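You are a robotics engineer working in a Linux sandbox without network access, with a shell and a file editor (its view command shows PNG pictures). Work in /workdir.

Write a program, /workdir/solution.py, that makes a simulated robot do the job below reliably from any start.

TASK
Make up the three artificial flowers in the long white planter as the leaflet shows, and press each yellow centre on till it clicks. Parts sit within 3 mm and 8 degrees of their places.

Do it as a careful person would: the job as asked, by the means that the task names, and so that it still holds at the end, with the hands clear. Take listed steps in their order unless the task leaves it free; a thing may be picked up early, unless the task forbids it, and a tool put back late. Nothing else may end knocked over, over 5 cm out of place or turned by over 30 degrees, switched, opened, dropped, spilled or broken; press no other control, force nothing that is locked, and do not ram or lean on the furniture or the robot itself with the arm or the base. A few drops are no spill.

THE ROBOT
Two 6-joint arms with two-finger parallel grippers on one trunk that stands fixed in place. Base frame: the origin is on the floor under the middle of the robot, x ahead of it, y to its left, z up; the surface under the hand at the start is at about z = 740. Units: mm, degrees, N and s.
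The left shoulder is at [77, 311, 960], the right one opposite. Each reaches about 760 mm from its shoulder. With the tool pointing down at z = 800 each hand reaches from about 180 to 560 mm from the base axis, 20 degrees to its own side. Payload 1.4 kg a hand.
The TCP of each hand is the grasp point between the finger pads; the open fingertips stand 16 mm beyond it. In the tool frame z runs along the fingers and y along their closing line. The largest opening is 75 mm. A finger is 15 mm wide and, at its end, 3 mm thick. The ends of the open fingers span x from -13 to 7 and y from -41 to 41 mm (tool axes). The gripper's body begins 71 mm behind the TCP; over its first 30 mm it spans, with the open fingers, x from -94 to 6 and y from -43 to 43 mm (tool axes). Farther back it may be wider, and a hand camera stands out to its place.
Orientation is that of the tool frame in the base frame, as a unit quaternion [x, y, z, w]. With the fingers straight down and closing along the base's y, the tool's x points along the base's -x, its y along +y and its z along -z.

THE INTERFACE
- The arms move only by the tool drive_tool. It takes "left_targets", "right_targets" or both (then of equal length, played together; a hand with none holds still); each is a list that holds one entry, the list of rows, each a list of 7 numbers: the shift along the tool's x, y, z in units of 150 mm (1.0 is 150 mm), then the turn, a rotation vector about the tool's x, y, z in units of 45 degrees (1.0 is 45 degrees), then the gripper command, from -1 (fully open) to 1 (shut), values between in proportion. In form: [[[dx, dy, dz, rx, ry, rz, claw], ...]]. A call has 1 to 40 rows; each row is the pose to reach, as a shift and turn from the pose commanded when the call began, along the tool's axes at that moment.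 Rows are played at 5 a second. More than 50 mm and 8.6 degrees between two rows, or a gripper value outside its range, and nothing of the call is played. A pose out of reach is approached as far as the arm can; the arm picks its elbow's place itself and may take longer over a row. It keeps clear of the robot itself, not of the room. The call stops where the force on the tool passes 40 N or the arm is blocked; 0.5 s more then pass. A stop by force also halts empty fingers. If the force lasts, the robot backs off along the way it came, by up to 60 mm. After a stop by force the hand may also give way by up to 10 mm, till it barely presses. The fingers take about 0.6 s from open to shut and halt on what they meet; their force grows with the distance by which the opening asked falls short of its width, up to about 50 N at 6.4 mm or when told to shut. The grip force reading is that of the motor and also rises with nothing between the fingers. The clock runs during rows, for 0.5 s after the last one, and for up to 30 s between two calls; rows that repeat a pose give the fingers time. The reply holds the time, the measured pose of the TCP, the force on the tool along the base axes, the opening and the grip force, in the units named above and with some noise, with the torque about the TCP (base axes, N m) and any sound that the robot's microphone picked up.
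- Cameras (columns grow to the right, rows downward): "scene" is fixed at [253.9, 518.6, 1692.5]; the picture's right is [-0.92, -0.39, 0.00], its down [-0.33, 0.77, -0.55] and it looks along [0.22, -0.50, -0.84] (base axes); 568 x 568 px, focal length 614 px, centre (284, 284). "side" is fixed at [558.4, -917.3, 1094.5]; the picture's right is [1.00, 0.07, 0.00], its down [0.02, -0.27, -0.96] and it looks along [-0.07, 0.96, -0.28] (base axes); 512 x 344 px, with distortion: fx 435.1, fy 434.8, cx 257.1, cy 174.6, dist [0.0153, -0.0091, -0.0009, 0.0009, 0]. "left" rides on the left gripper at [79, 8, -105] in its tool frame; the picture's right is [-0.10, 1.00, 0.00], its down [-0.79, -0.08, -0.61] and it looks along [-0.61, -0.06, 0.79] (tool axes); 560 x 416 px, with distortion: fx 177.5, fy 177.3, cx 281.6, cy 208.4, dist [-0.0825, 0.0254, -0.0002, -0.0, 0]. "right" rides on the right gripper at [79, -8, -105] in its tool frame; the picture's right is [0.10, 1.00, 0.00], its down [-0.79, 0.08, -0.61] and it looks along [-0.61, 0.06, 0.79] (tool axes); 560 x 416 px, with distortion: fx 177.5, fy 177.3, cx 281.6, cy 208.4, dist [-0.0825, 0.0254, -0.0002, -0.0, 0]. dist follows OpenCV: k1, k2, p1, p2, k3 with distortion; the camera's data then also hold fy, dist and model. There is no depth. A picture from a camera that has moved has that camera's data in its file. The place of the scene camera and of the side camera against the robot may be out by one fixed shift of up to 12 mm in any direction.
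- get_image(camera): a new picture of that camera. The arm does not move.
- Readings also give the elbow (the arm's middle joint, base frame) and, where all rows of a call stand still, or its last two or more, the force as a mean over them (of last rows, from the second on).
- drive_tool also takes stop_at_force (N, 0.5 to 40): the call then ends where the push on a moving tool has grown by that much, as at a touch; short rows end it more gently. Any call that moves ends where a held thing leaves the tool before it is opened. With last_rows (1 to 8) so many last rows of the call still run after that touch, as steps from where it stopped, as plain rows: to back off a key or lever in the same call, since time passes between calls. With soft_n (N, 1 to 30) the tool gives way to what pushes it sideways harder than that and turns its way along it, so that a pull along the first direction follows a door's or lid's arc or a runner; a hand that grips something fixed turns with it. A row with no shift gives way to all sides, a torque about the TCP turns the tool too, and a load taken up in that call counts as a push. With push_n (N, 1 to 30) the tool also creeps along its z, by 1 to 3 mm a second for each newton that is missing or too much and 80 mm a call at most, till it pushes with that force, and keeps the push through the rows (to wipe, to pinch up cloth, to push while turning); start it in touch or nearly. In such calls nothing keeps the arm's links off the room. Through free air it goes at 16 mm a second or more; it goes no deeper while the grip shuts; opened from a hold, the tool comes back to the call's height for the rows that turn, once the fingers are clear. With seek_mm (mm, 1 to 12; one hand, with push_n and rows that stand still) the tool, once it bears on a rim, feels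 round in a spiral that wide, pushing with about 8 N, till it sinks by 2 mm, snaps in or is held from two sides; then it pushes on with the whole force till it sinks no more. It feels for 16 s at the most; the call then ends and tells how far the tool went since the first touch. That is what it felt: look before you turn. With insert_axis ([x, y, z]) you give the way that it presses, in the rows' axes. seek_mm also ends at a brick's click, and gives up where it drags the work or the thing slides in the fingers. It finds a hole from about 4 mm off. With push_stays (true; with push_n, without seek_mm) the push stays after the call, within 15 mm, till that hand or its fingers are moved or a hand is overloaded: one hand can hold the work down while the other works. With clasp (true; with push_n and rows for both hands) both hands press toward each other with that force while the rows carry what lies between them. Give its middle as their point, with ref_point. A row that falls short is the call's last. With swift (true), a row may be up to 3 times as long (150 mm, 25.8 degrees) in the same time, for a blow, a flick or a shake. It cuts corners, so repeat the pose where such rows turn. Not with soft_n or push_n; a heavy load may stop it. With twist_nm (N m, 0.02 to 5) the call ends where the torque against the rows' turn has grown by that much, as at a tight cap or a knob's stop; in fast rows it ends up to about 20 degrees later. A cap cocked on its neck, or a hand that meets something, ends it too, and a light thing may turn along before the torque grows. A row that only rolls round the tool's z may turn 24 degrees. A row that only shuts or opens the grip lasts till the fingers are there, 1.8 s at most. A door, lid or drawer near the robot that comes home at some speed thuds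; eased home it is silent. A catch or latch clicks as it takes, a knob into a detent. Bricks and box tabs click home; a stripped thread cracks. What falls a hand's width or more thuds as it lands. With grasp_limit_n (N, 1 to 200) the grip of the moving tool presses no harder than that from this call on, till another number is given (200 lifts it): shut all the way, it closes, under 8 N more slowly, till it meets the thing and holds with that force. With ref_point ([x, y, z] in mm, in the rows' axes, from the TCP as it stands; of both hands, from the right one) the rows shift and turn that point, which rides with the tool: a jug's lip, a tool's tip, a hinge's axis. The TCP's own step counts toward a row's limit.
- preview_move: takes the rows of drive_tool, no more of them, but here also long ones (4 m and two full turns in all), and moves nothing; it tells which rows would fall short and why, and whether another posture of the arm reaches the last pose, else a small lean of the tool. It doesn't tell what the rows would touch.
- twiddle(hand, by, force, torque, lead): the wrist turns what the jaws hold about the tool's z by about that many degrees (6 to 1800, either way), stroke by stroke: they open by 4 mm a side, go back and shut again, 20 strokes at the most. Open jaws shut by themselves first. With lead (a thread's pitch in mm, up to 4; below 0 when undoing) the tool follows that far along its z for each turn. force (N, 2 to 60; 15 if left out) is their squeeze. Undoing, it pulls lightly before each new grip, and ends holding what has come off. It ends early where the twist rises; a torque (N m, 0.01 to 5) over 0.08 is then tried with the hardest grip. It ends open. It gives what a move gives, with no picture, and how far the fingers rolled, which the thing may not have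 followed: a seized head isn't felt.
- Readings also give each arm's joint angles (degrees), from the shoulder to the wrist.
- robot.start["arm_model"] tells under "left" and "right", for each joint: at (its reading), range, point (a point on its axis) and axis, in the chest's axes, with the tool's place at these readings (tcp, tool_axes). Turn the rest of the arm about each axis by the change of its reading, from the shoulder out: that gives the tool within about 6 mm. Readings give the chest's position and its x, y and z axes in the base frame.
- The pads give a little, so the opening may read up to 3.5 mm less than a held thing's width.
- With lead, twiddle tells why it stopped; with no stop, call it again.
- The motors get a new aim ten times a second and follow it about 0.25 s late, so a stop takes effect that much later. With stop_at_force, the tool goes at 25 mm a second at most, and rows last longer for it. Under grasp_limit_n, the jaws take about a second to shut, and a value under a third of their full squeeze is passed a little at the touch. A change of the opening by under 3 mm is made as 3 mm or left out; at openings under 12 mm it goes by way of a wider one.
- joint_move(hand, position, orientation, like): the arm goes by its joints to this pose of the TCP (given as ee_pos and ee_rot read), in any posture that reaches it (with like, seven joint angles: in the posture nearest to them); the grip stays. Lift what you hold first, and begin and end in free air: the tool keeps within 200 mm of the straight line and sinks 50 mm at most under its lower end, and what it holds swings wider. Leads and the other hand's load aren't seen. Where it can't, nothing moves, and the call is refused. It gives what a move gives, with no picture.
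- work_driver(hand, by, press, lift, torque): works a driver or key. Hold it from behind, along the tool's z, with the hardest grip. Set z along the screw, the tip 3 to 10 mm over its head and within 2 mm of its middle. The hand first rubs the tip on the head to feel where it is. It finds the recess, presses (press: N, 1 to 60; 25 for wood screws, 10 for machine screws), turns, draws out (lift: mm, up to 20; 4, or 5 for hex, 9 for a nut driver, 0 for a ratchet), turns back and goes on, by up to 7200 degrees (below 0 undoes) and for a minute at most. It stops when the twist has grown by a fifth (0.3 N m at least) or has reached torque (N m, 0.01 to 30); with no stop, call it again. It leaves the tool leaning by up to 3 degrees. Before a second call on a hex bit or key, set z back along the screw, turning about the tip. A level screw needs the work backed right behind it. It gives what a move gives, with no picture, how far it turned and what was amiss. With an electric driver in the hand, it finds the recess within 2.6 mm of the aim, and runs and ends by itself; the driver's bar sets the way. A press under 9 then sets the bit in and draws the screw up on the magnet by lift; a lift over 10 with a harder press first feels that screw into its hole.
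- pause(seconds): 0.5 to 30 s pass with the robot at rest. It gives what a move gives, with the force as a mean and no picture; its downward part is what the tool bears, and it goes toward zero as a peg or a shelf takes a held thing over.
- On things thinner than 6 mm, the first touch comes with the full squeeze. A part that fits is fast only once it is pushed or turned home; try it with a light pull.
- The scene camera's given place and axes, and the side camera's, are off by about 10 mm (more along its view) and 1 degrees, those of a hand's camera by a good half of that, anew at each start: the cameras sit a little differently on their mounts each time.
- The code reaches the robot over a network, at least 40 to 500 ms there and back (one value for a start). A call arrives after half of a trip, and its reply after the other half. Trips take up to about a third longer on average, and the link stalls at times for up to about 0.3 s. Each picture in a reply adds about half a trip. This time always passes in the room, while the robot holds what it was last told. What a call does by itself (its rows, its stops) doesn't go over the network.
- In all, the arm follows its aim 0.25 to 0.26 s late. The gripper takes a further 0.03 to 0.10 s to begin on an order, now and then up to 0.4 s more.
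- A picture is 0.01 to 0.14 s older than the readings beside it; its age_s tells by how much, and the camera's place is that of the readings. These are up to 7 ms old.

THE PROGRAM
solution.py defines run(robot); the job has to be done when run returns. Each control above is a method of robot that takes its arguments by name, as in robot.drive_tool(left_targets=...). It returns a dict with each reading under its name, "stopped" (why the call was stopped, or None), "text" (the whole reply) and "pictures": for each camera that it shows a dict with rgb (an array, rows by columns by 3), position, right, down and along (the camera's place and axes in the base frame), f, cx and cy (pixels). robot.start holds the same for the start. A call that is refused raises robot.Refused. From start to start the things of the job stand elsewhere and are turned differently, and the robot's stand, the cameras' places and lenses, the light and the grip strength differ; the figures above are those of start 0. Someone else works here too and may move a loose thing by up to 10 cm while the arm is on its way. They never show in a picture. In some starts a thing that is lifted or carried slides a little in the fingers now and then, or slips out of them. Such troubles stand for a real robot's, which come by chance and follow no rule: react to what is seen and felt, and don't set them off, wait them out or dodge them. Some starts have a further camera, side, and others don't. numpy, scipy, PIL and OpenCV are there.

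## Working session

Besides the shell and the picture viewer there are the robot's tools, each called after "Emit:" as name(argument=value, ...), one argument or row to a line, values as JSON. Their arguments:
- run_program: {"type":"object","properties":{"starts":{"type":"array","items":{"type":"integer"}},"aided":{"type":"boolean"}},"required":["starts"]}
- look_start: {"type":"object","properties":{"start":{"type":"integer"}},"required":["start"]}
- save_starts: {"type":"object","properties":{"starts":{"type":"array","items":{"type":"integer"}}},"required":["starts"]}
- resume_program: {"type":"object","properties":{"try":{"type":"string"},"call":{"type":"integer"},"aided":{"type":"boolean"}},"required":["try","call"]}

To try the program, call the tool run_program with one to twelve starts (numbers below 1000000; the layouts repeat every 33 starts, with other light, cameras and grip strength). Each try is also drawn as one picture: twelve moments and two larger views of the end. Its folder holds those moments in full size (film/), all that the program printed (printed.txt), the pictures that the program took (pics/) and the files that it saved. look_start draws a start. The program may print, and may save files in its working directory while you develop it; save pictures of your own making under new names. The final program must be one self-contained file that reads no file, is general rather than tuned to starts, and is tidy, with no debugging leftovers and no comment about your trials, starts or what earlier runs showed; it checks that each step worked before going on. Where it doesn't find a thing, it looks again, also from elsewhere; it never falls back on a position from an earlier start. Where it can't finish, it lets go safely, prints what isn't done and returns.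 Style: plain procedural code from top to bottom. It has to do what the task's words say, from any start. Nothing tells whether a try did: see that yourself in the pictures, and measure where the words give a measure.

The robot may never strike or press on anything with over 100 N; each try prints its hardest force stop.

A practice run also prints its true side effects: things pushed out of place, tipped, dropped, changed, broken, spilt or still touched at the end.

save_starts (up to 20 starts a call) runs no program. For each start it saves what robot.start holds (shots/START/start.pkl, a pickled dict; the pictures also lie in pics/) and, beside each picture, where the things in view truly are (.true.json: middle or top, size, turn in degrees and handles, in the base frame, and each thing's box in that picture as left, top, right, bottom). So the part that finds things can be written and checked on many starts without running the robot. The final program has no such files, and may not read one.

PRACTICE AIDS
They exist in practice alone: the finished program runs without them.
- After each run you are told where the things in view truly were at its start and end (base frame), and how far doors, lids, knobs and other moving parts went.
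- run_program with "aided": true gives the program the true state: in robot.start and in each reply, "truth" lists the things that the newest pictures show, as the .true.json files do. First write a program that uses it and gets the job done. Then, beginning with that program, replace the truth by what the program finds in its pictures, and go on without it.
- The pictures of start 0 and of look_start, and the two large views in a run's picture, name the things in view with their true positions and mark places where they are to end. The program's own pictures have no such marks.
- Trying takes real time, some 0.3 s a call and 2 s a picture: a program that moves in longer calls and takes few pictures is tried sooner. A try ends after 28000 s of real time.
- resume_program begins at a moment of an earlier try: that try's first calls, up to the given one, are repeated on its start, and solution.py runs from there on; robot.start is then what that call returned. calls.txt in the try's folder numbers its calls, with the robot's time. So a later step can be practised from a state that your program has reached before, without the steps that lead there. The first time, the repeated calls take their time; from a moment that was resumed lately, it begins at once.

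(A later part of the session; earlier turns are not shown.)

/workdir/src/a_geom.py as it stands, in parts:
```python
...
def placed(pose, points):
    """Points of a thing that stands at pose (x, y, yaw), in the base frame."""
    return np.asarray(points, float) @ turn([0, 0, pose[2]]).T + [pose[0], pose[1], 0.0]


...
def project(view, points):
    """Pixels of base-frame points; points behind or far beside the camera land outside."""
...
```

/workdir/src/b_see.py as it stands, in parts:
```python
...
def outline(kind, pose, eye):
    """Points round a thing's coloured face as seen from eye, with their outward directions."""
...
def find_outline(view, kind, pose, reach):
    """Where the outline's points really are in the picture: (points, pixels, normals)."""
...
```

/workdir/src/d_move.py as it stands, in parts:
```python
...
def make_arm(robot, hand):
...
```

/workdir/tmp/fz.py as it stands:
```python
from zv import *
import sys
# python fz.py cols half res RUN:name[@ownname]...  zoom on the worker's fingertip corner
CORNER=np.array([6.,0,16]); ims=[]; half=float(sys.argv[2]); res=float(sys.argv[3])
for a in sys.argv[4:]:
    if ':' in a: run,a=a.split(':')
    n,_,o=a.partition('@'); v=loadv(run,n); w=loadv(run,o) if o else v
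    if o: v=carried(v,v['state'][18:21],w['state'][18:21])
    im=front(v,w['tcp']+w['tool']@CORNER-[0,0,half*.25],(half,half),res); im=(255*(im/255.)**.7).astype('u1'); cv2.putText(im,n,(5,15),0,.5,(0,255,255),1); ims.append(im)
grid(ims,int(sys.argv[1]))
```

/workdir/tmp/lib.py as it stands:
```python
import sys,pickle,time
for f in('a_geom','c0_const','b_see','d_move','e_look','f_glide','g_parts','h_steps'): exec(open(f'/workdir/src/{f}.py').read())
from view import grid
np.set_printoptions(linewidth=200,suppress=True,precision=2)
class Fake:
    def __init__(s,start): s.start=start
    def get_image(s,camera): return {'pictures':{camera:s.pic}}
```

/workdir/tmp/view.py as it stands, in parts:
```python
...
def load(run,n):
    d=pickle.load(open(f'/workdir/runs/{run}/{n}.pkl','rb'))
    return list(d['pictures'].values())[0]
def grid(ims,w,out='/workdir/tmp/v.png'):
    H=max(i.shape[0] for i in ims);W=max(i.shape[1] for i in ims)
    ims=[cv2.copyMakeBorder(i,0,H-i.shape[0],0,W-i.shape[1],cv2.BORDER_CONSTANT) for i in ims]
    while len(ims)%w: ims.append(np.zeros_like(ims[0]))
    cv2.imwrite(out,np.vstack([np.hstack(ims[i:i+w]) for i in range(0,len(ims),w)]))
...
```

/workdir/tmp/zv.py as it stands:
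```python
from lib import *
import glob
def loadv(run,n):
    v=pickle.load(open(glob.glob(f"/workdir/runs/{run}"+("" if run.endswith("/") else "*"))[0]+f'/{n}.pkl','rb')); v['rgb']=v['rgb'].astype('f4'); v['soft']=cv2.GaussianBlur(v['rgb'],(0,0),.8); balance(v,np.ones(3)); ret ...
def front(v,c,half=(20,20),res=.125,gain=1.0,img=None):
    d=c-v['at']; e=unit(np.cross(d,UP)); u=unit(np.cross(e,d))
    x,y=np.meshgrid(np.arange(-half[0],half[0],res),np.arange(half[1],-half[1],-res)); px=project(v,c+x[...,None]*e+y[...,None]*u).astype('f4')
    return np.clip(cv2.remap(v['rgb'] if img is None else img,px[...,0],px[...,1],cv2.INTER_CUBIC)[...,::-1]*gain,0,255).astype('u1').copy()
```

Emit:
run_program(
  starts=[1,3,5,8,20,28],
  aided=true,
)

```text
start 1: the program ran to its end; ended at 106 s after 62 calls; force stops 0; side effects: none; picture: runs/020_start1/film.png
truly, at the start (base frame, mm): flower planter middle [546.0, -64.0, 770.0], turned -92.0 degrees; flower stem middle [611.0, 405.0, 819.0], turned 99.0 degrees; leaf collar middle [541.0, 394.0, 772.0], turned 9.0 degrees; large petal ring middle [585.0, -323.0, 756.0], turned 87.0 degrees; small petal ring middle [495.0, -389.0, 757.0], turned 87.0 degrees; flower stem middle [621.0, 335.0, 819.0], turned 99.0 degrees; leaf collar middle [552.0, 324.0, 772.0], turned 9.0 degrees; large petal ring middle [580.0, -393.0, 756.0], turned 87.0 degrees; small petal ring middle [504.0, -249.0, 757.0], turned 87.0 degrees; flower stem middle [632.0, 266.0, 819.0], turned 99.0 degrees; leaf collar middle [563.0, 255.0, 772.0], turned 9.0 degrees; large petal ring middle [589.0, -253.0, 756.0], turned 87.0 degrees; small petal ring middle [500.0, -319.0, 757.0], turned 87.0 degrees; flower centre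 middle [474.0, 383.0, 770.0], turned 99.0 degrees; flower centre middle [485.0, 314.0, 770.0], turned 99.0 degrees; flower centre middle [496.0, 245.0, 770.0], turned 99.0 degrees
truly, at the end (base frame, mm): flower planter middle [546.0, -64.0, 770.0], turned -92.0 degrees; flower stem middle [611.0, 405.0, 819.0], turned 99.0 degrees; leaf collar middle [541.0, 394.0, 772.0], turned 9.0 degrees; large petal ring middle [584.0, -322.0, 756.0], turned 87.0 degrees; small petal ring middle [533.0, 11.0, 805.0], turned 46.0 degrees; flower stem middle [621.0, 335.0, 819.0], turned 99.0 degrees; leaf collar middle [552.0, 324.0, 772.0], turned 9.0 degrees; large petal ring middle [580.0, -391.0, 756.0], turned 87.0 degrees; small petal ring middle [502.0, -248.0, 757.0], turned 87.0 degrees; flower stem middle [632.0, 266.0, 819.0], turned 99.0 degrees; leaf collar middle [563.0, 255.0, 772.0], turned 9.0 degrees; large petal ring middle [573.0, -249.0, 757.0], turned 105.0 degrees; small petal ring middle [499.0, -318.0, 757.0], turned 87.0 degrees; flower centre middle [485.0, 314.0, 770.0], turned 99.0 degrees; flower centre middle [496.0, 245.0, 770.0], turned 99.0 degrees; petal board middle [544.0, -321.0, 748.0], turned -93.0 degrees

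start 3: the program ran to its end; ended at 103 s after 62 calls; force stops 0; side effects: none; picture: runs/020_start3/film.png
truly, at the start (base frame, mm): flower planter middle [547.0, -34.0, 770.0], turned -83.0 degrees; flower stem middle [619.0, 346.0, 819.0], turned 97.0 degrees; leaf collar middle [550.0, 337.0, 772.0], turned 7.0 degrees; large petal ring middle [572.0, -317.0, 756.0], turned 89.0 degrees; small petal ring middle [486.0, -387.0, 757.0], turned 89.0 degrees; flower stem middle [627.0, 276.0, 819.0], turned 97.0 degrees; leaf collar middle [558.0, 268.0, 772.0], turned 7.0 degrees; large petal ring middle [571.0, -387.0, 756.0], turned 89.0 degrees; small petal ring middle [488.0, -247.0, 757.0], turned 89.0 degrees; flower stem middle [636.0, 207.0, 819.0], turned 97.0 degrees; leaf collar middle [566.0, 198.0, 772.0], turned 7.0 degrees; large petal ring middle [573.0, -247.0, 756.0], turned 89.0 degrees; small petal ring middle [487.0, -317.0, 757.0], turned 89.0 degrees; flower centre middle [482.0, 330.0, 770.0], turned 97.0 degrees; flower centre middle [490.0, 260.0, 770.0], turned 97.0 degrees; flower centre middle [499.0, 191.0, 770.0], turned 97.0 degrees
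truly, at the end (base frame, mm): flower planter middle [547.0, -34.0, 770.0], turned -83.0 degrees; flower stem middle [619.0, 346.0, 819.0], turned 97.0 degrees; leaf collar middle [550.0, 337.0, 772.0], turned 7.0 degrees; large petal ring middle [574.0, -318.0, 756.0], turned 90.0 degrees; small petal ring middle [472.0, -377.0, 757.0], turned 101.0 degrees; flower stem middle [627.0, 276.0, 819.0], turned 97.0 degrees; leaf collar middle [558.0, 268.0, 772.0], turned 7.0 degrees; large petal ring middle [574.0, -388.0, 756.0], turned 90.0 degrees; small petal ring middle [489.0, -249.0, 757.0], turned 90.0 degrees; flower stem middle [636.0, 207.0, 819.0], turned 97.0 degrees; leaf collar middle [566.0, 198.0, 772.0], turned 7.0 degrees; large petal ring middle [559.0, -250.0, 757.0], turned 92.0 degrees; small petal ring middle [489.0, -319.0, 757.0], turned 90.0 degrees; flower centre middle [482.0, 330.0, 770.0], turned 97.0 degrees; flower centre middle [490.0, 260.0, 770.0], turned 97.0 degrees; flower centre middle [499.0, 191.0, 770.0], turned 97.0 degrees

start 5: the program ran to its end; ended at 109 s after 62 calls; force stops 0; side effects: none; picture: runs/020_start5/film.png
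truly, at the start (base frame, mm): flower planter middle [537.0, -59.0, 770.0], turned -81.0 degrees; flower stem middle [624.0, 357.0, 819.0], turned 97.0 degrees; leaf collar middle [555.0, 348.0, 772.0], turned 7.0 degrees; large petal ring middle [585.0, -309.0, 756.0], turned 90.0 degrees; small petal ring middle [500.0, -380.0, 757.0], turned 90.0 degrees; flower stem middle [633.0, 288.0, 819.0], turned 97.0 degrees; leaf collar middle [564.0, 278.0, 772.0], turned 7.0 degrees; large petal ring middle [585.0, -379.0, 756.0], turned 90.0 degrees; small petal ring middle [500.0, -240.0, 757.0], turned 90.0 degrees; flower stem middle [642.0, 218.0, 819.0], turned 97.0 degrees; leaf collar middle [573.0, 209.0, 772.0], turned 7.0 degrees; large petal ring middle [585.0, -239.0, 756.0], turned 90.0 degrees; small petal ring middle [500.0, -310.0, 757.0], turned 90.0 degrees; flower centre middle [487.0, 339.0, 770.0], turned 97.0 degrees; flower centre middle [496.0, 270.0, 770.0], turned 97.0 degrees; flower centre middle [505.0, 200.0, 770.0], turned 97.0 degrees
truly, at the end (base frame, mm): flower planter middle [537.0, -59.0, 770.0], turned -81.0 degrees; flower stem middle [624.0, 357.0, 819.0], turned 97.0 degrees; leaf collar middle [555.0, 348.0, 772.0], turned 7.0 degrees; large petal ring middle [585.0, -309.0, 756.0], turned 90.0 degrees; small petal ring middle [500.0, -381.0, 757.0], turned 92.0 degrees; flower stem middle [633.0, 288.0, 819.0], turned 97.0 degrees; leaf collar middle [564.0, 278.0, 772.0], turned 7.0 degrees; large petal ring middle [585.0, -379.0, 756.0], turned 90.0 degrees; small petal ring middle [500.0, -240.0, 757.0], turned 90.0 degrees; flower stem middle [642.0, 218.0, 819.0], turned 97.0 degrees; leaf collar middle [573.0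, 209.0, 772.0], turned 7.0 degrees; large petal ring middle [569.0, -245.0, 757.0], turned 90.0 degrees; small petal ring middle [500.0, -310.0, 757.0], turned 90.0 degrees; flower centre middle [487.0, 339.0, 770.0], turned 97.0 degrees; flower centre middle [496.0, 270.0, 770.0], turned 97.0 degrees; flower centre middle [505.0, 200.0, 770.0], turned 97.0 degrees

start 8: the program ran to its end; ended at 107 s after 62 calls; force stops 0; side effects: none; picture: runs/020_start8/film.png
truly, at the start (base frame, mm): flower planter middle [554.0, -67.0, 770.0], turned -87.0 degrees; flower stem middle [662.0, 363.0, 819.0], turned 69.0 degrees; leaf collar middle [597.0, 388.0, 772.0], turned -21.0 degrees; large petal ring middle [560.0, -324.0, 756.0], turned 94.0 degrees; small petal ring middle [480.0, -401.0, 757.0], turned 94.0 degrees; flower stem middle [637.0, 297.0, 819.0], turned 69.0 degrees; leaf collar middle [572.0, 323.0, 772.0], turned -21.0 degrees; large petal ring middle [565.0, -394.0, 756.0], turned 94.0 degrees; small petal ring middle [470.0, -261.0, 757.0], turned 94.0 degrees; flower stem middle [612.0, 232.0, 819.0], turned 69.0 degrees; leaf collar middle [546.0, 257.0, 772.0], turned -21.0 degrees; large petal ring middle [554.0, -254.0, 756.0], turned 94.0 degrees; small petal ring middle [475.0, -331.0, 757.0], turned 94.0 degrees; flower centre middle [534.0, 413.0, 770.0], turned 69.0 degrees; flower centre middle [508.0, 347.0, 770.0], turned 69.0 degrees; flower centre middle [483.0, 282.0, 770.0], turned 69.0 degrees
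truly, at the end (base frame, mm): flower planter middle [554.0, -67.0, 770.0], turned -87.0 degrees; flower stem middle [662.0, 363.0, 819.0], turned 69.0 degrees; leaf collar middle [597.0, 388.0, 772.0], turned -21.0 degrees; large petal ring middle [561.0, -324.0, 756.0], turned 95.0 degrees; small petal ring middle [471.0, -398.0, 758.0], turned 94.0 degrees; flower stem middle [637.0, 297.0, 819.0], turned 69.0 degrees; leaf collar middle [572.0, 323.0, 772.0], turned -21.0 degrees; large petal ring middle [566.0, -394.0, 756.0], turned 95.0 degrees; small petal ring middle [470.0, -262.0, 757.0], turned 95.0 degrees; flower stem middle [612.0, 232.0, 819.0], turned 69.0 degrees; leaf collar middle [546.0, 257.0, 772.0], turned -21.0 degrees; large petal ring middle [546.0, -263.0, 758.0], turned 93.0 degrees; small petal ring middle [476.0, -332.0, 757.0], turned 95.0 degrees; flower centre middle [534.0, 413.0, 770.0], turned 69.0 degrees; flower centre middle [508.0, 347.0, 770.0], turned 69.0 degrees; flower centre middle [483.0, 282.0, 770.0], turned 69.0 degrees

start 20: the program ran to its end; ended at 99 s after 62 calls; force stops 0; side effects: none; picture: runs/020_start20/film.png
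truly, at the start (base frame, mm): flower planter middle [546.0, -31.0, 770.0], turned -97.0 degrees; flower stem middle [628.0, 342.0, 819.0], turned 94.0 degrees; leaf collar middle [558.0, 337.0, 772.0], turned 4.0 degrees; large petal ring middle [569.0, -319.0, 756.0], turned 89.0 degrees; small petal ring middle [483.0, -389.0, 757.0], turned 89.0 degrees; flower stem middle [633.0, 272.0, 819.0], turned 94.0 degrees; leaf collar middle [563.0, 267.0, 772.0], turned 4.0 degrees; large petal ring middle [568.0, -389.0, 756.0], turned 89.0 degrees; small petal ring middle [484.0, -249.0, 757.0], turned 89.0 degrees; flower stem middle [637.0, 202.0, 819.0], turned 94.0 degrees; leaf collar middle [567.0, 198.0, 772.0], turned 4.0 degrees; large petal ring middle [569.0, -249.0, 756.0], turned 89.0 degrees; small petal ring middle [484.0, -319.0, 757.0], turned 89.0 degrees; flower centre middle [490.0, 333.0, 770.0], turned 94.0 degrees; flower centre middle [495.0, 263.0, 770.0], turned 94.0 degrees; flower centre middle [499.0, 193.0, 770.0], turned 94.0 degrees
truly, at the end (base frame, mm): flower planter middle [546.0, -31.0, 770.0], turned -97.0 degrees; flower stem middle [628.0, 342.0, 819.0], turned 94.0 degrees; leaf collar middle [558.0, 337.0, 772.0], turned 4.0 degrees; large petal ring middle [569.0, -320.0, 756.0], turned 89.0 degrees; small petal ring middle [474.0, -382.0, 759.0], turned 75.0 degrees; flower stem middle [633.0, 272.0, 819.0], turned 94.0 degrees; leaf collar middle [563.0, 267.0, 772.0], turned 4.0 degrees; large petal ring middle [568.0, -390.0, 756.0], turned 89.0 degrees; small petal ring middle [485.0, -250.0, 757.0], turned 89.0 degrees; flower stem middle [637.0, 202.0, 819.0], turned 94.0 degrees; leaf collar middle [567.0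, 198.0, 772.0], turned 4.0 degrees; large petal ring middle [556.0, -261.0, 757.0], turned 84.0 degrees; small petal ring middle [484.0, -320.0, 757.0], turned 89.0 degrees; flower centre middle [495.0, 263.0, 770.0], turned 94.0 degrees; flower centre middle [499.0, 193.0, 770.0], turned 94.0 degrees; petal board middle [529.0, -320.0, 748.0], turned -91.0 degrees

start 28: the program ran to its end; ended at 121 s after 62 calls; force stops 0; side effects: none; picture: runs/020_start28/film.png
truly, at the start (base frame, mm): flower planter middle [555.0, -44.0, 770.0], turned -79.0 degrees; flower stem middle [634.0, 362.0, 819.0], turned 99.0 degrees; leaf collar middle [565.0, 350.0, 772.0], turned 9.0 degrees; large petal ring middle [573.0, -320.0, 756.0], turned 96.0 degrees; small petal ring middle [496.0, -399.0, 757.0], turned 96.0 degrees; flower stem middle [645.0, 293.0, 819.0], turned 99.0 degrees; leaf collar middle [576.0, 281.0, 772.0], turned 9.0 degrees; large petal ring middle [580.0, -389.0, 756.0], turned 96.0 degrees; small petal ring middle [482.0, -259.0, 757.0], turned 96.0 degrees; flower stem middle [656.0, 224.0, 819.0], turned 99.0 degrees; leaf collar middle [587.0, 212.0, 772.0], turned 9.0 degrees; large petal ring middle [566.0, -250.0, 756.0], turned 96.0 degrees; small petal ring middle [489.0, -329.0, 757.0], turned 96.0 degrees; flower centre middle [498.0, 339.0, 770.0], turned 99.0 degrees; flower centre middle [509.0, 270.0, 770.0], turned 99.0 degrees; flower centre middle [520.0, 201.0, 770.0], turned 99.0 degrees
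truly, at the end (base frame, mm): flower planter middle [555.0, -44.0, 770.0], turned -79.0 degrees; flower stem middle [634.0, 362.0, 819.0], turned 99.0 degrees; leaf collar middle [565.0, 350.0, 772.0], turned 9.0 degrees; large petal ring middle [575.0, -319.0, 756.0], turned 96.0 degrees; small petal ring middle [487.0, -397.0, 758.0], turned 92.0 degrees; flower stem middle [645.0, 293.0, 819.0], turned 99.0 degrees; leaf collar middle [576.0, 281.0, 772.0], turned 9.0 degrees; large petal ring middle [583.0, -389.0, 756.0], turned 96.0 degrees; small petal ring middle [483.0, -260.0, 757.0], turned 96.0 degrees; flower stem middle [656.0, 224.0, 819.0], turned 99.0 degrees; leaf collar middle [587.0, 212.0, 772.0], turned 9.0 degrees; large petal ring middle [557.0, -262.0, 757.0], turned 96.0 degrees; small petal ring middle [491.0, -329.0, 757.0], turned 96.0 degrees; flower centre middle [498.0, 339.0, 770.0], turned 99.0 degrees; flower centre middle [509.0, 270.0, 770.0], turned 99.0 degrees; flower centre middle [520.0, 201.0, 770.0], turned 99.0 degrees
```

```bash
cd /workdir; grep -h -E "^at|lifted|MISS" runs/020_*/out.txt | sed 's/\.0\([],]\)/\1/g; s/[][()]//g; s/  */ /g' | paste - - - - | cut -c1-200; cd tmp; A=""; for s in 1 3 5 8 20 28; do A="$A 020_start$s/:L_w0@L_a L_w1@L_a L_w2@L_a S_w0@S_a S_w1@S_a S_w2@S_a"; done; sed -i 's#runs/{run}\*#runs/{run}*#; s#glob.glob(f./workdir/runs/{run}\*.)\[0\]#glob.glob(f"/workdir/runs/{run}"+("" if run.endswith("/") else "*"))[0]#' zv.py; python fz.py 6 36 .24 $A
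```

```text
at 1.7 0.6 2. 	 lifted 50.2 586, -249, 781, 103, 0 -1.2 1. 25.1	at -0.6 -1.1 0.1	 lifted 40.8 498, -389, 785, 88, 0 2.5 -0.6 27.7
at -0.7 0.4 -0.7	 lifted 54.2 574, -251, 786, 92, 2 2.8 1. 28.9	at -1.8 0.4 -1.7	 lifted 41.0 486, -390, 787, 89, 1 3.3 -1.2 28.9
at -1.5 0.6 -0.6	 lifted 54.5 567, -249, 783, 100, 2 0.2 0.1 26.5	at -0.6 0.1 -2.1	 lifted 41.2 497, -398, 784, 96, 1 0.8 -0.7 26.5
at -1.3 0.3 -0.7	 lifted 54.6 575, -247, 785, 90, 1 1.9 0.9 28.5	at -2.1 -0.8 -1.1	 lifted 41.1 486, -389, 784, 90, 1 0.1 -0.8 26.7
at 0. 0.3 0.2	 lifted 54.8 586, -238, 783, 92, 0 0.7 0.1 26.3	at 0.4 -1.3 0. 	 lifted 41.2 502, -381, 785, 90, 0 0.9 -0.2 27.6
at -1.9 0.3 -1.3	 lifted 55.2 556, -254, 784, 94, 1 1.9 0.4 27.4	at -0.8 -0.5 -1.2	 lifted 40.9 483, -403, 786, 94, 1 3.1 -2. 28.5
```

View /workdir/tmp/v.png

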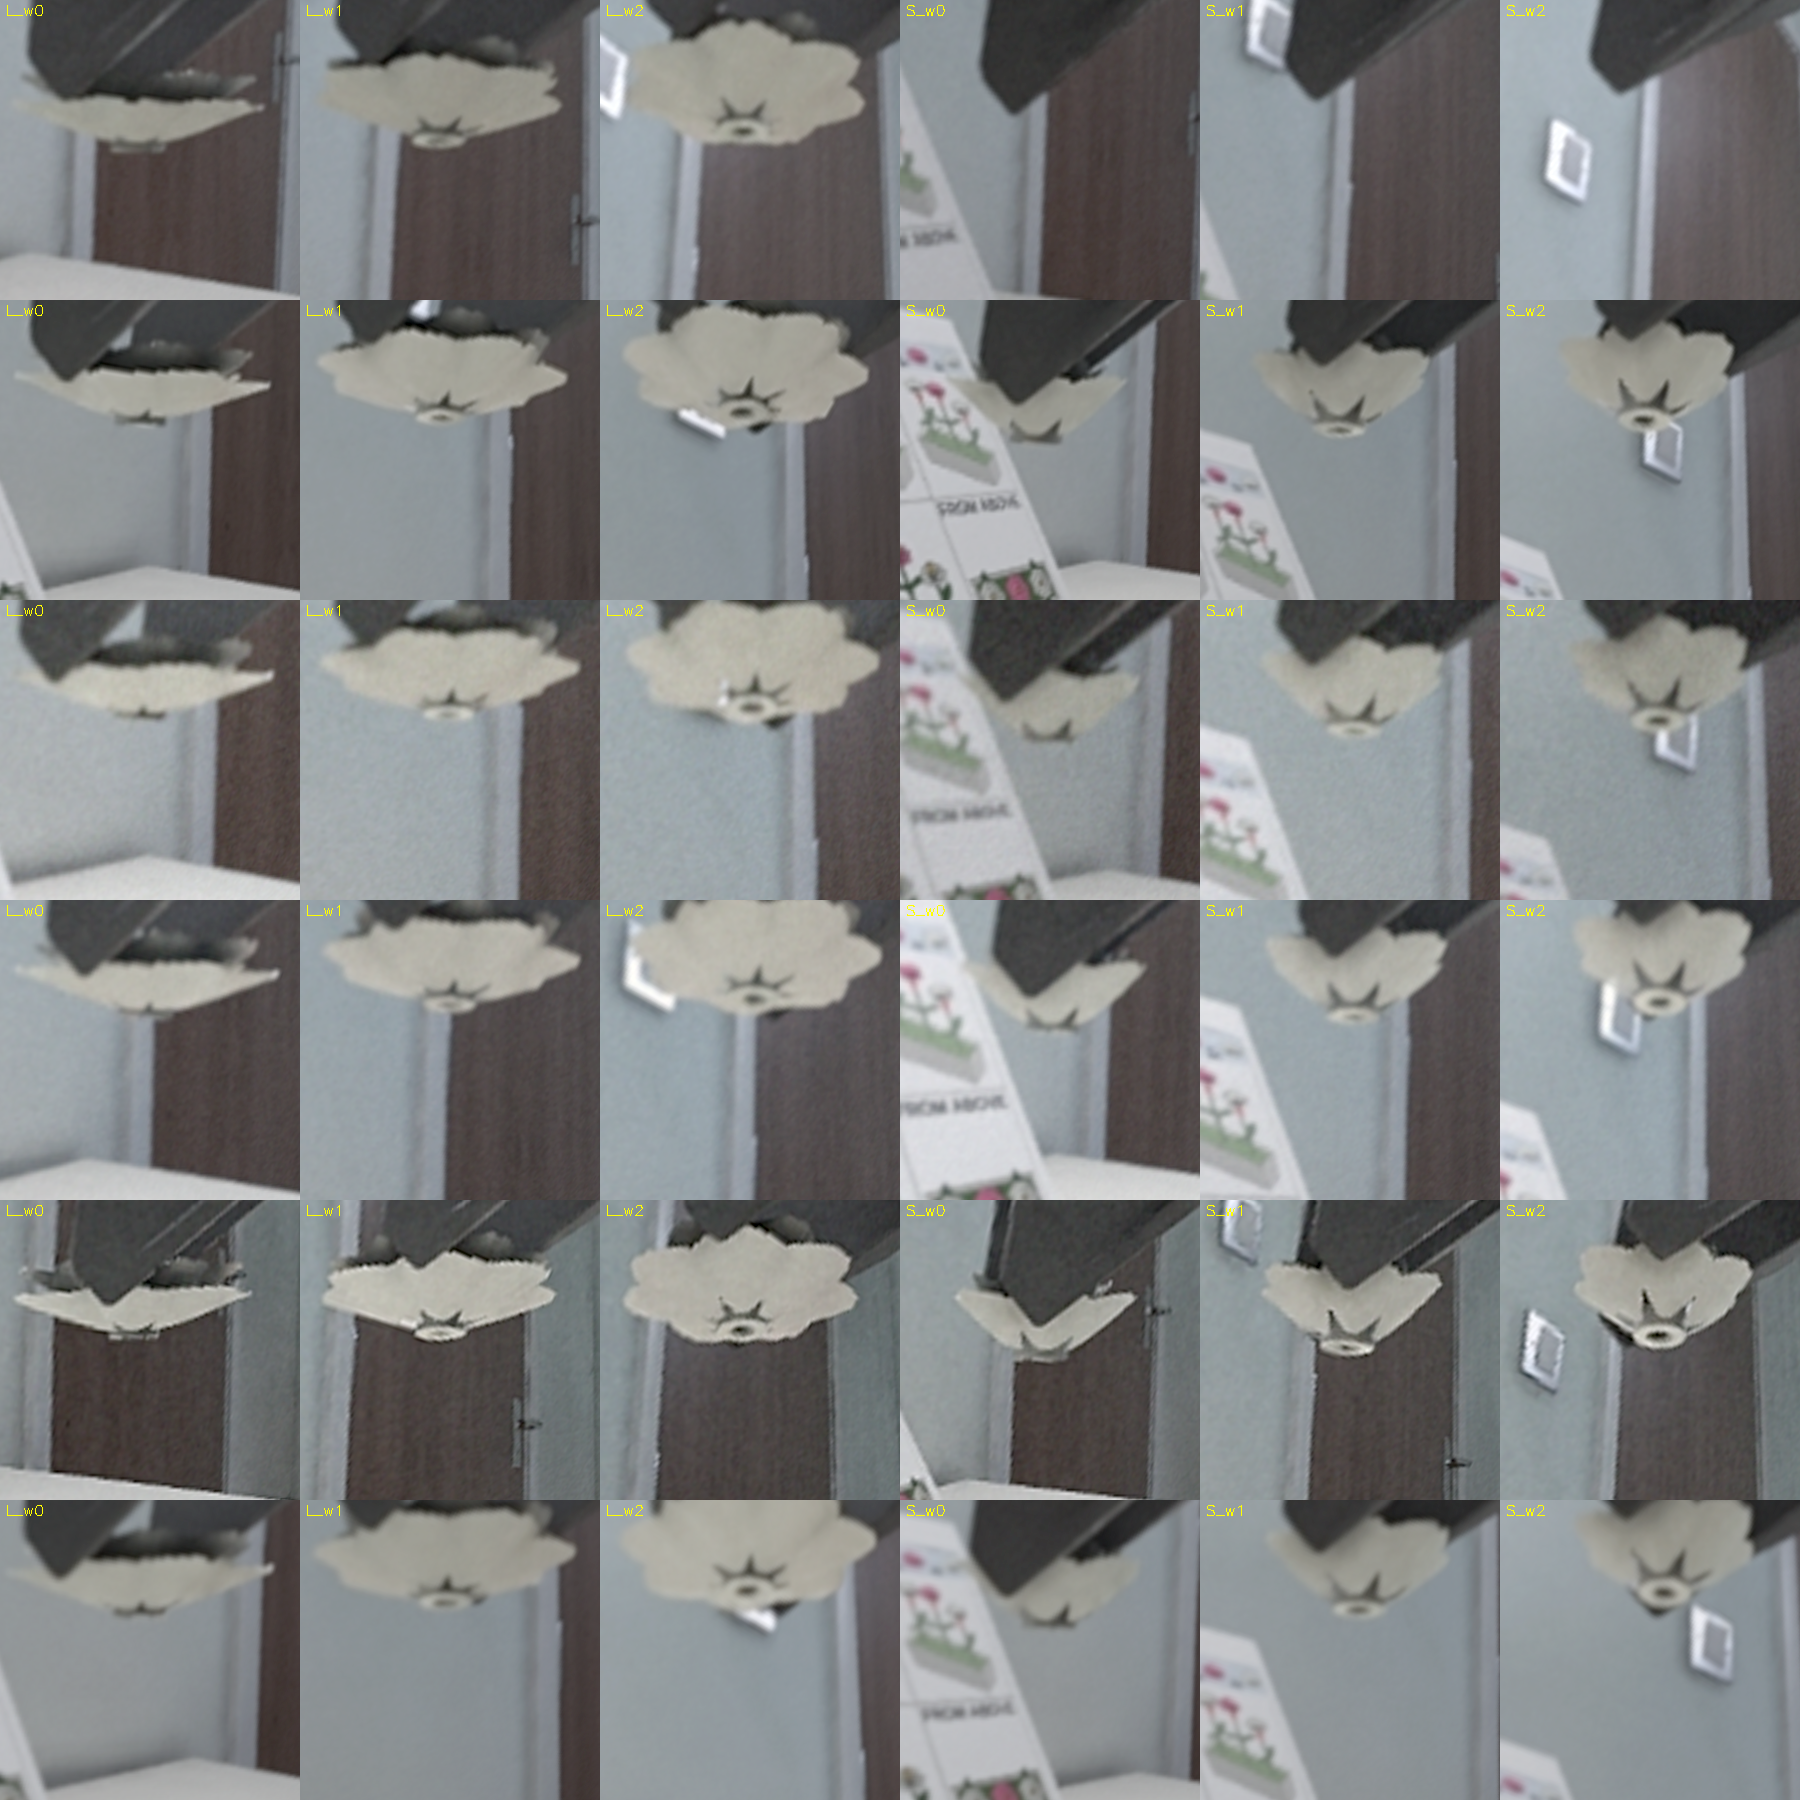

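```bash
cd /workdir/tmp; cat > t16.py <<'E'
from zv import *
ims=[]
for s in (1,3,8):
    st=pickle.load(open(f'/workdir/shots/{s}/start.pkl','rb')); arm=make_arm(Fake(st),'right')
    for n in('L_p0','S_p0'):
        v=loadv(f'020_start{s}/',n); pose=v['state'][24:27]
        pts,_=outline('ring board',pose,v['at']); px=project(v,placed(pose,pts)); P,F,N,tot=find_outline(v,'ring board',pose,7)
        im=cv2.resize((255*(v['rgb']/255)**.7).astype('u1')[...,::-1],None,fx=1.7,fy=1.7)
        for p in px: cv2.circle(im,tuple(np.int32(np.clip(p*1.7+.35,-9,2000))),1,(255,0,0),-1)
        for p in F: cv2.circle(im,tuple(np.int32(p*1.7+.35)),1,(0,0,255),-1)
        ims.append(im[::-1,::-1][270:,:].copy())
grid(ims,2)
E
python t16.py
```

```text
(no output)
```

View /workdir/tmp/v.png

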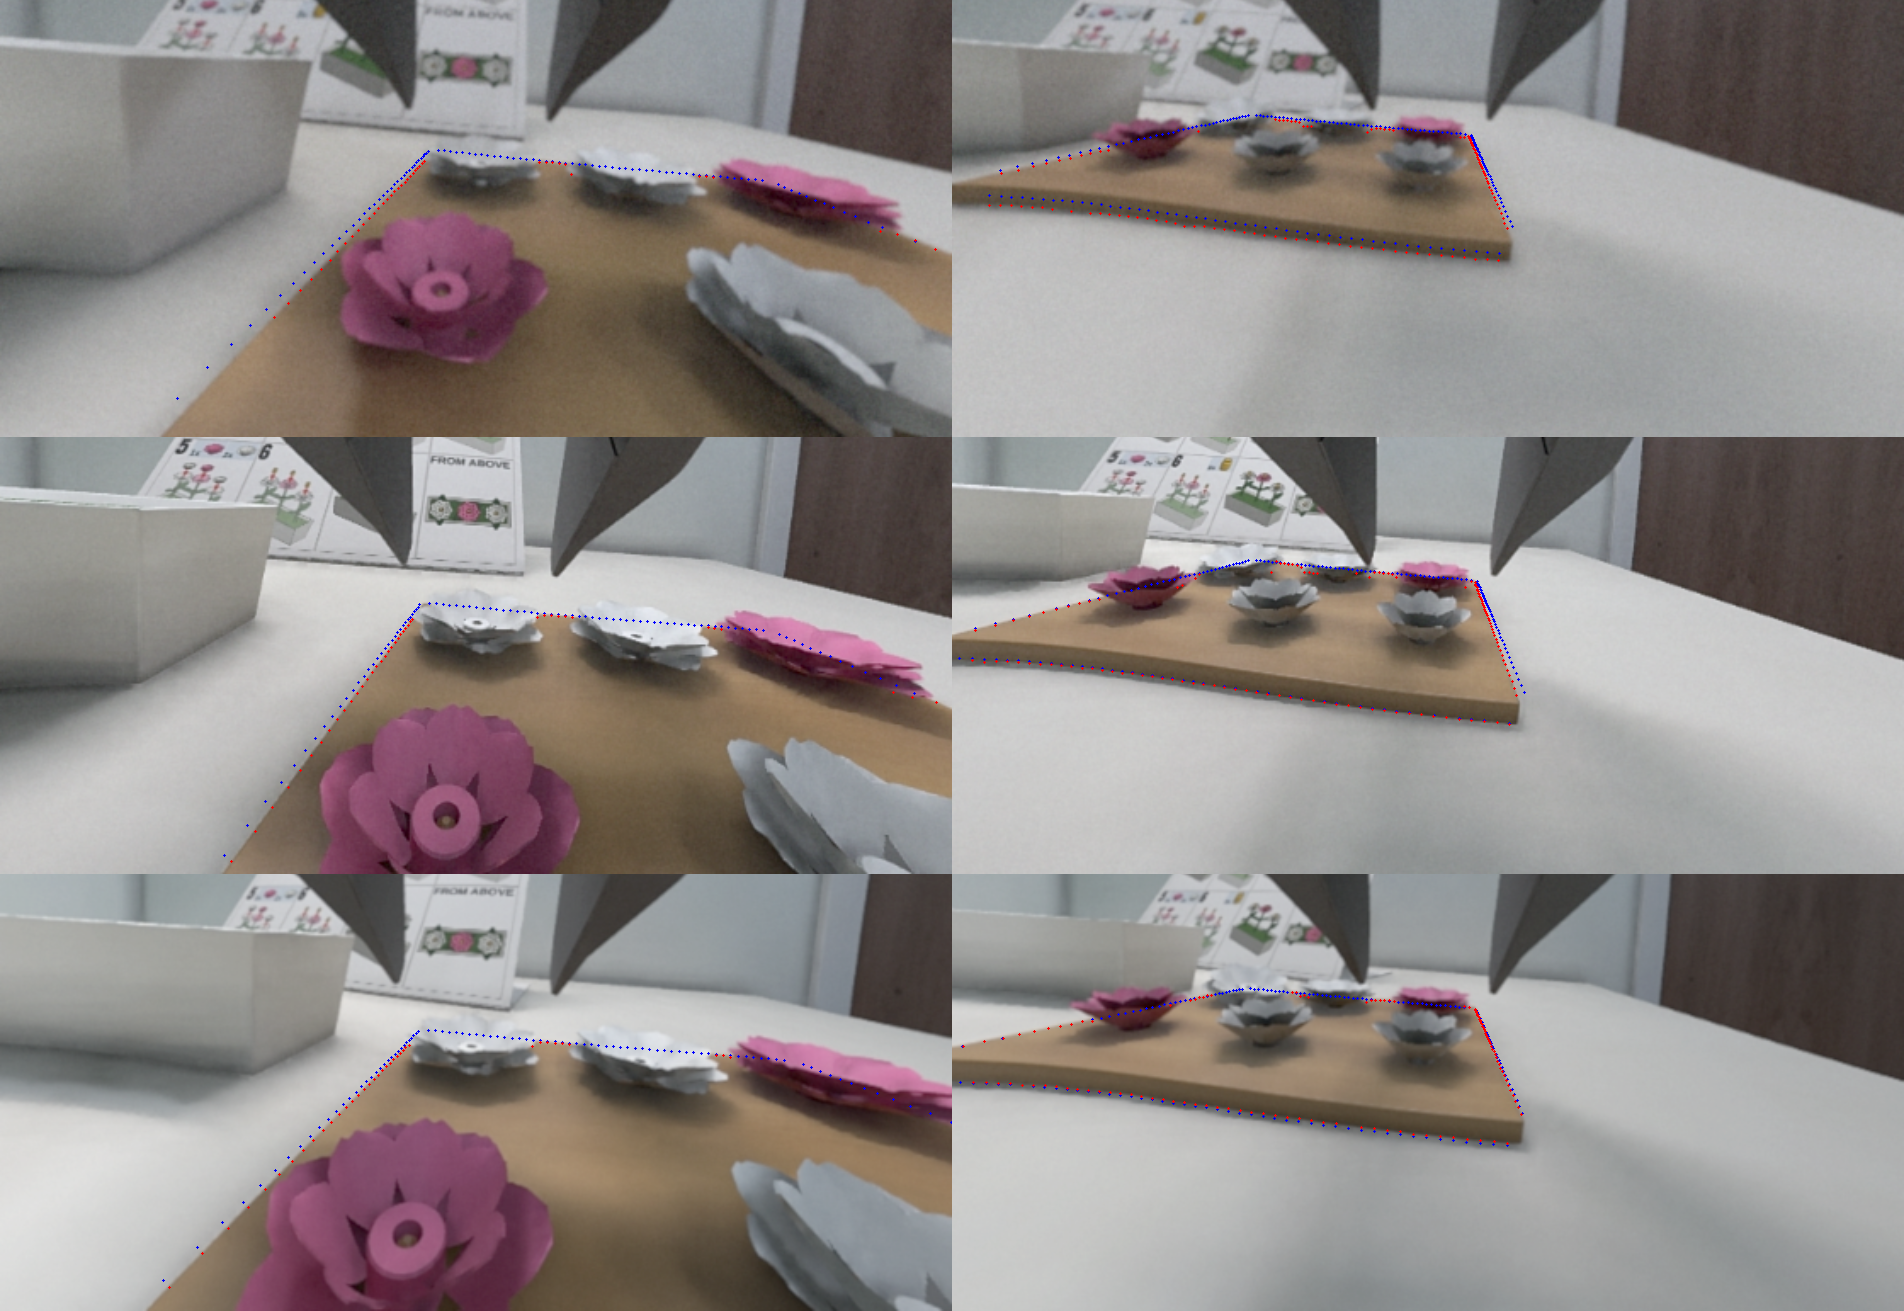

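```bash
cd /workdir && ls && wc -l src/* && cat mk.sh ck.sh && ls tmp | head -80
```

```text
ck.sh
lib0.py
mk.sh
pics
runs
shots
solution.py
src
start0
tmp
  132 src/a_geom.py
   91 src/b_see.py
   24 src/c0_const.py
   61 src/d_move.py
  132 src/e_look.py
   87 src/f_glide.py
  100 src/g_parts.py
   75 src/h_steps.py
  121 src/x_dev.py
  823 total
#!/bin/bash
cd /workdir; cat src/a_geom.py src/c0_const.py src/b_see.py src/d_move.py src/e_look.py src/f_glide.py src/g_parts.py src/h_steps.py src/x_dev.py > solution.py; cat >> solution.py
#!/bin/bash
# appends a checkpoint of an earlier try to solution.py
python - "$1" "$2" >> /workdir/solution.py <<'P'
import sys,glob
print("CK =",repr(open(glob.glob(f'/workdir/runs/{sys.argv[1]}*')[0]+f'/ck_{sys.argv[2]}.pkl','rb').read()))
P
A.pkl
an1.py
an2.py
an3.py
an4.py
cam.py
fz.py
kin.py
kv.py
kz.py
lay.py
leaf.png
lib.py
obs.pkl
pv.py
sheet.py
sheet0.png
sheet12.png
sheet24.png
t1.py
t10.py
t11.py
t12.py
t13.py
t14.py
t15.py
t16.py
t2.py
t3.py
t4.py
t5.py
t6.py
t7.py
t8.py
t9.py
truth.py
v.png
v1.png
v2.png
view.py
zv.py
```

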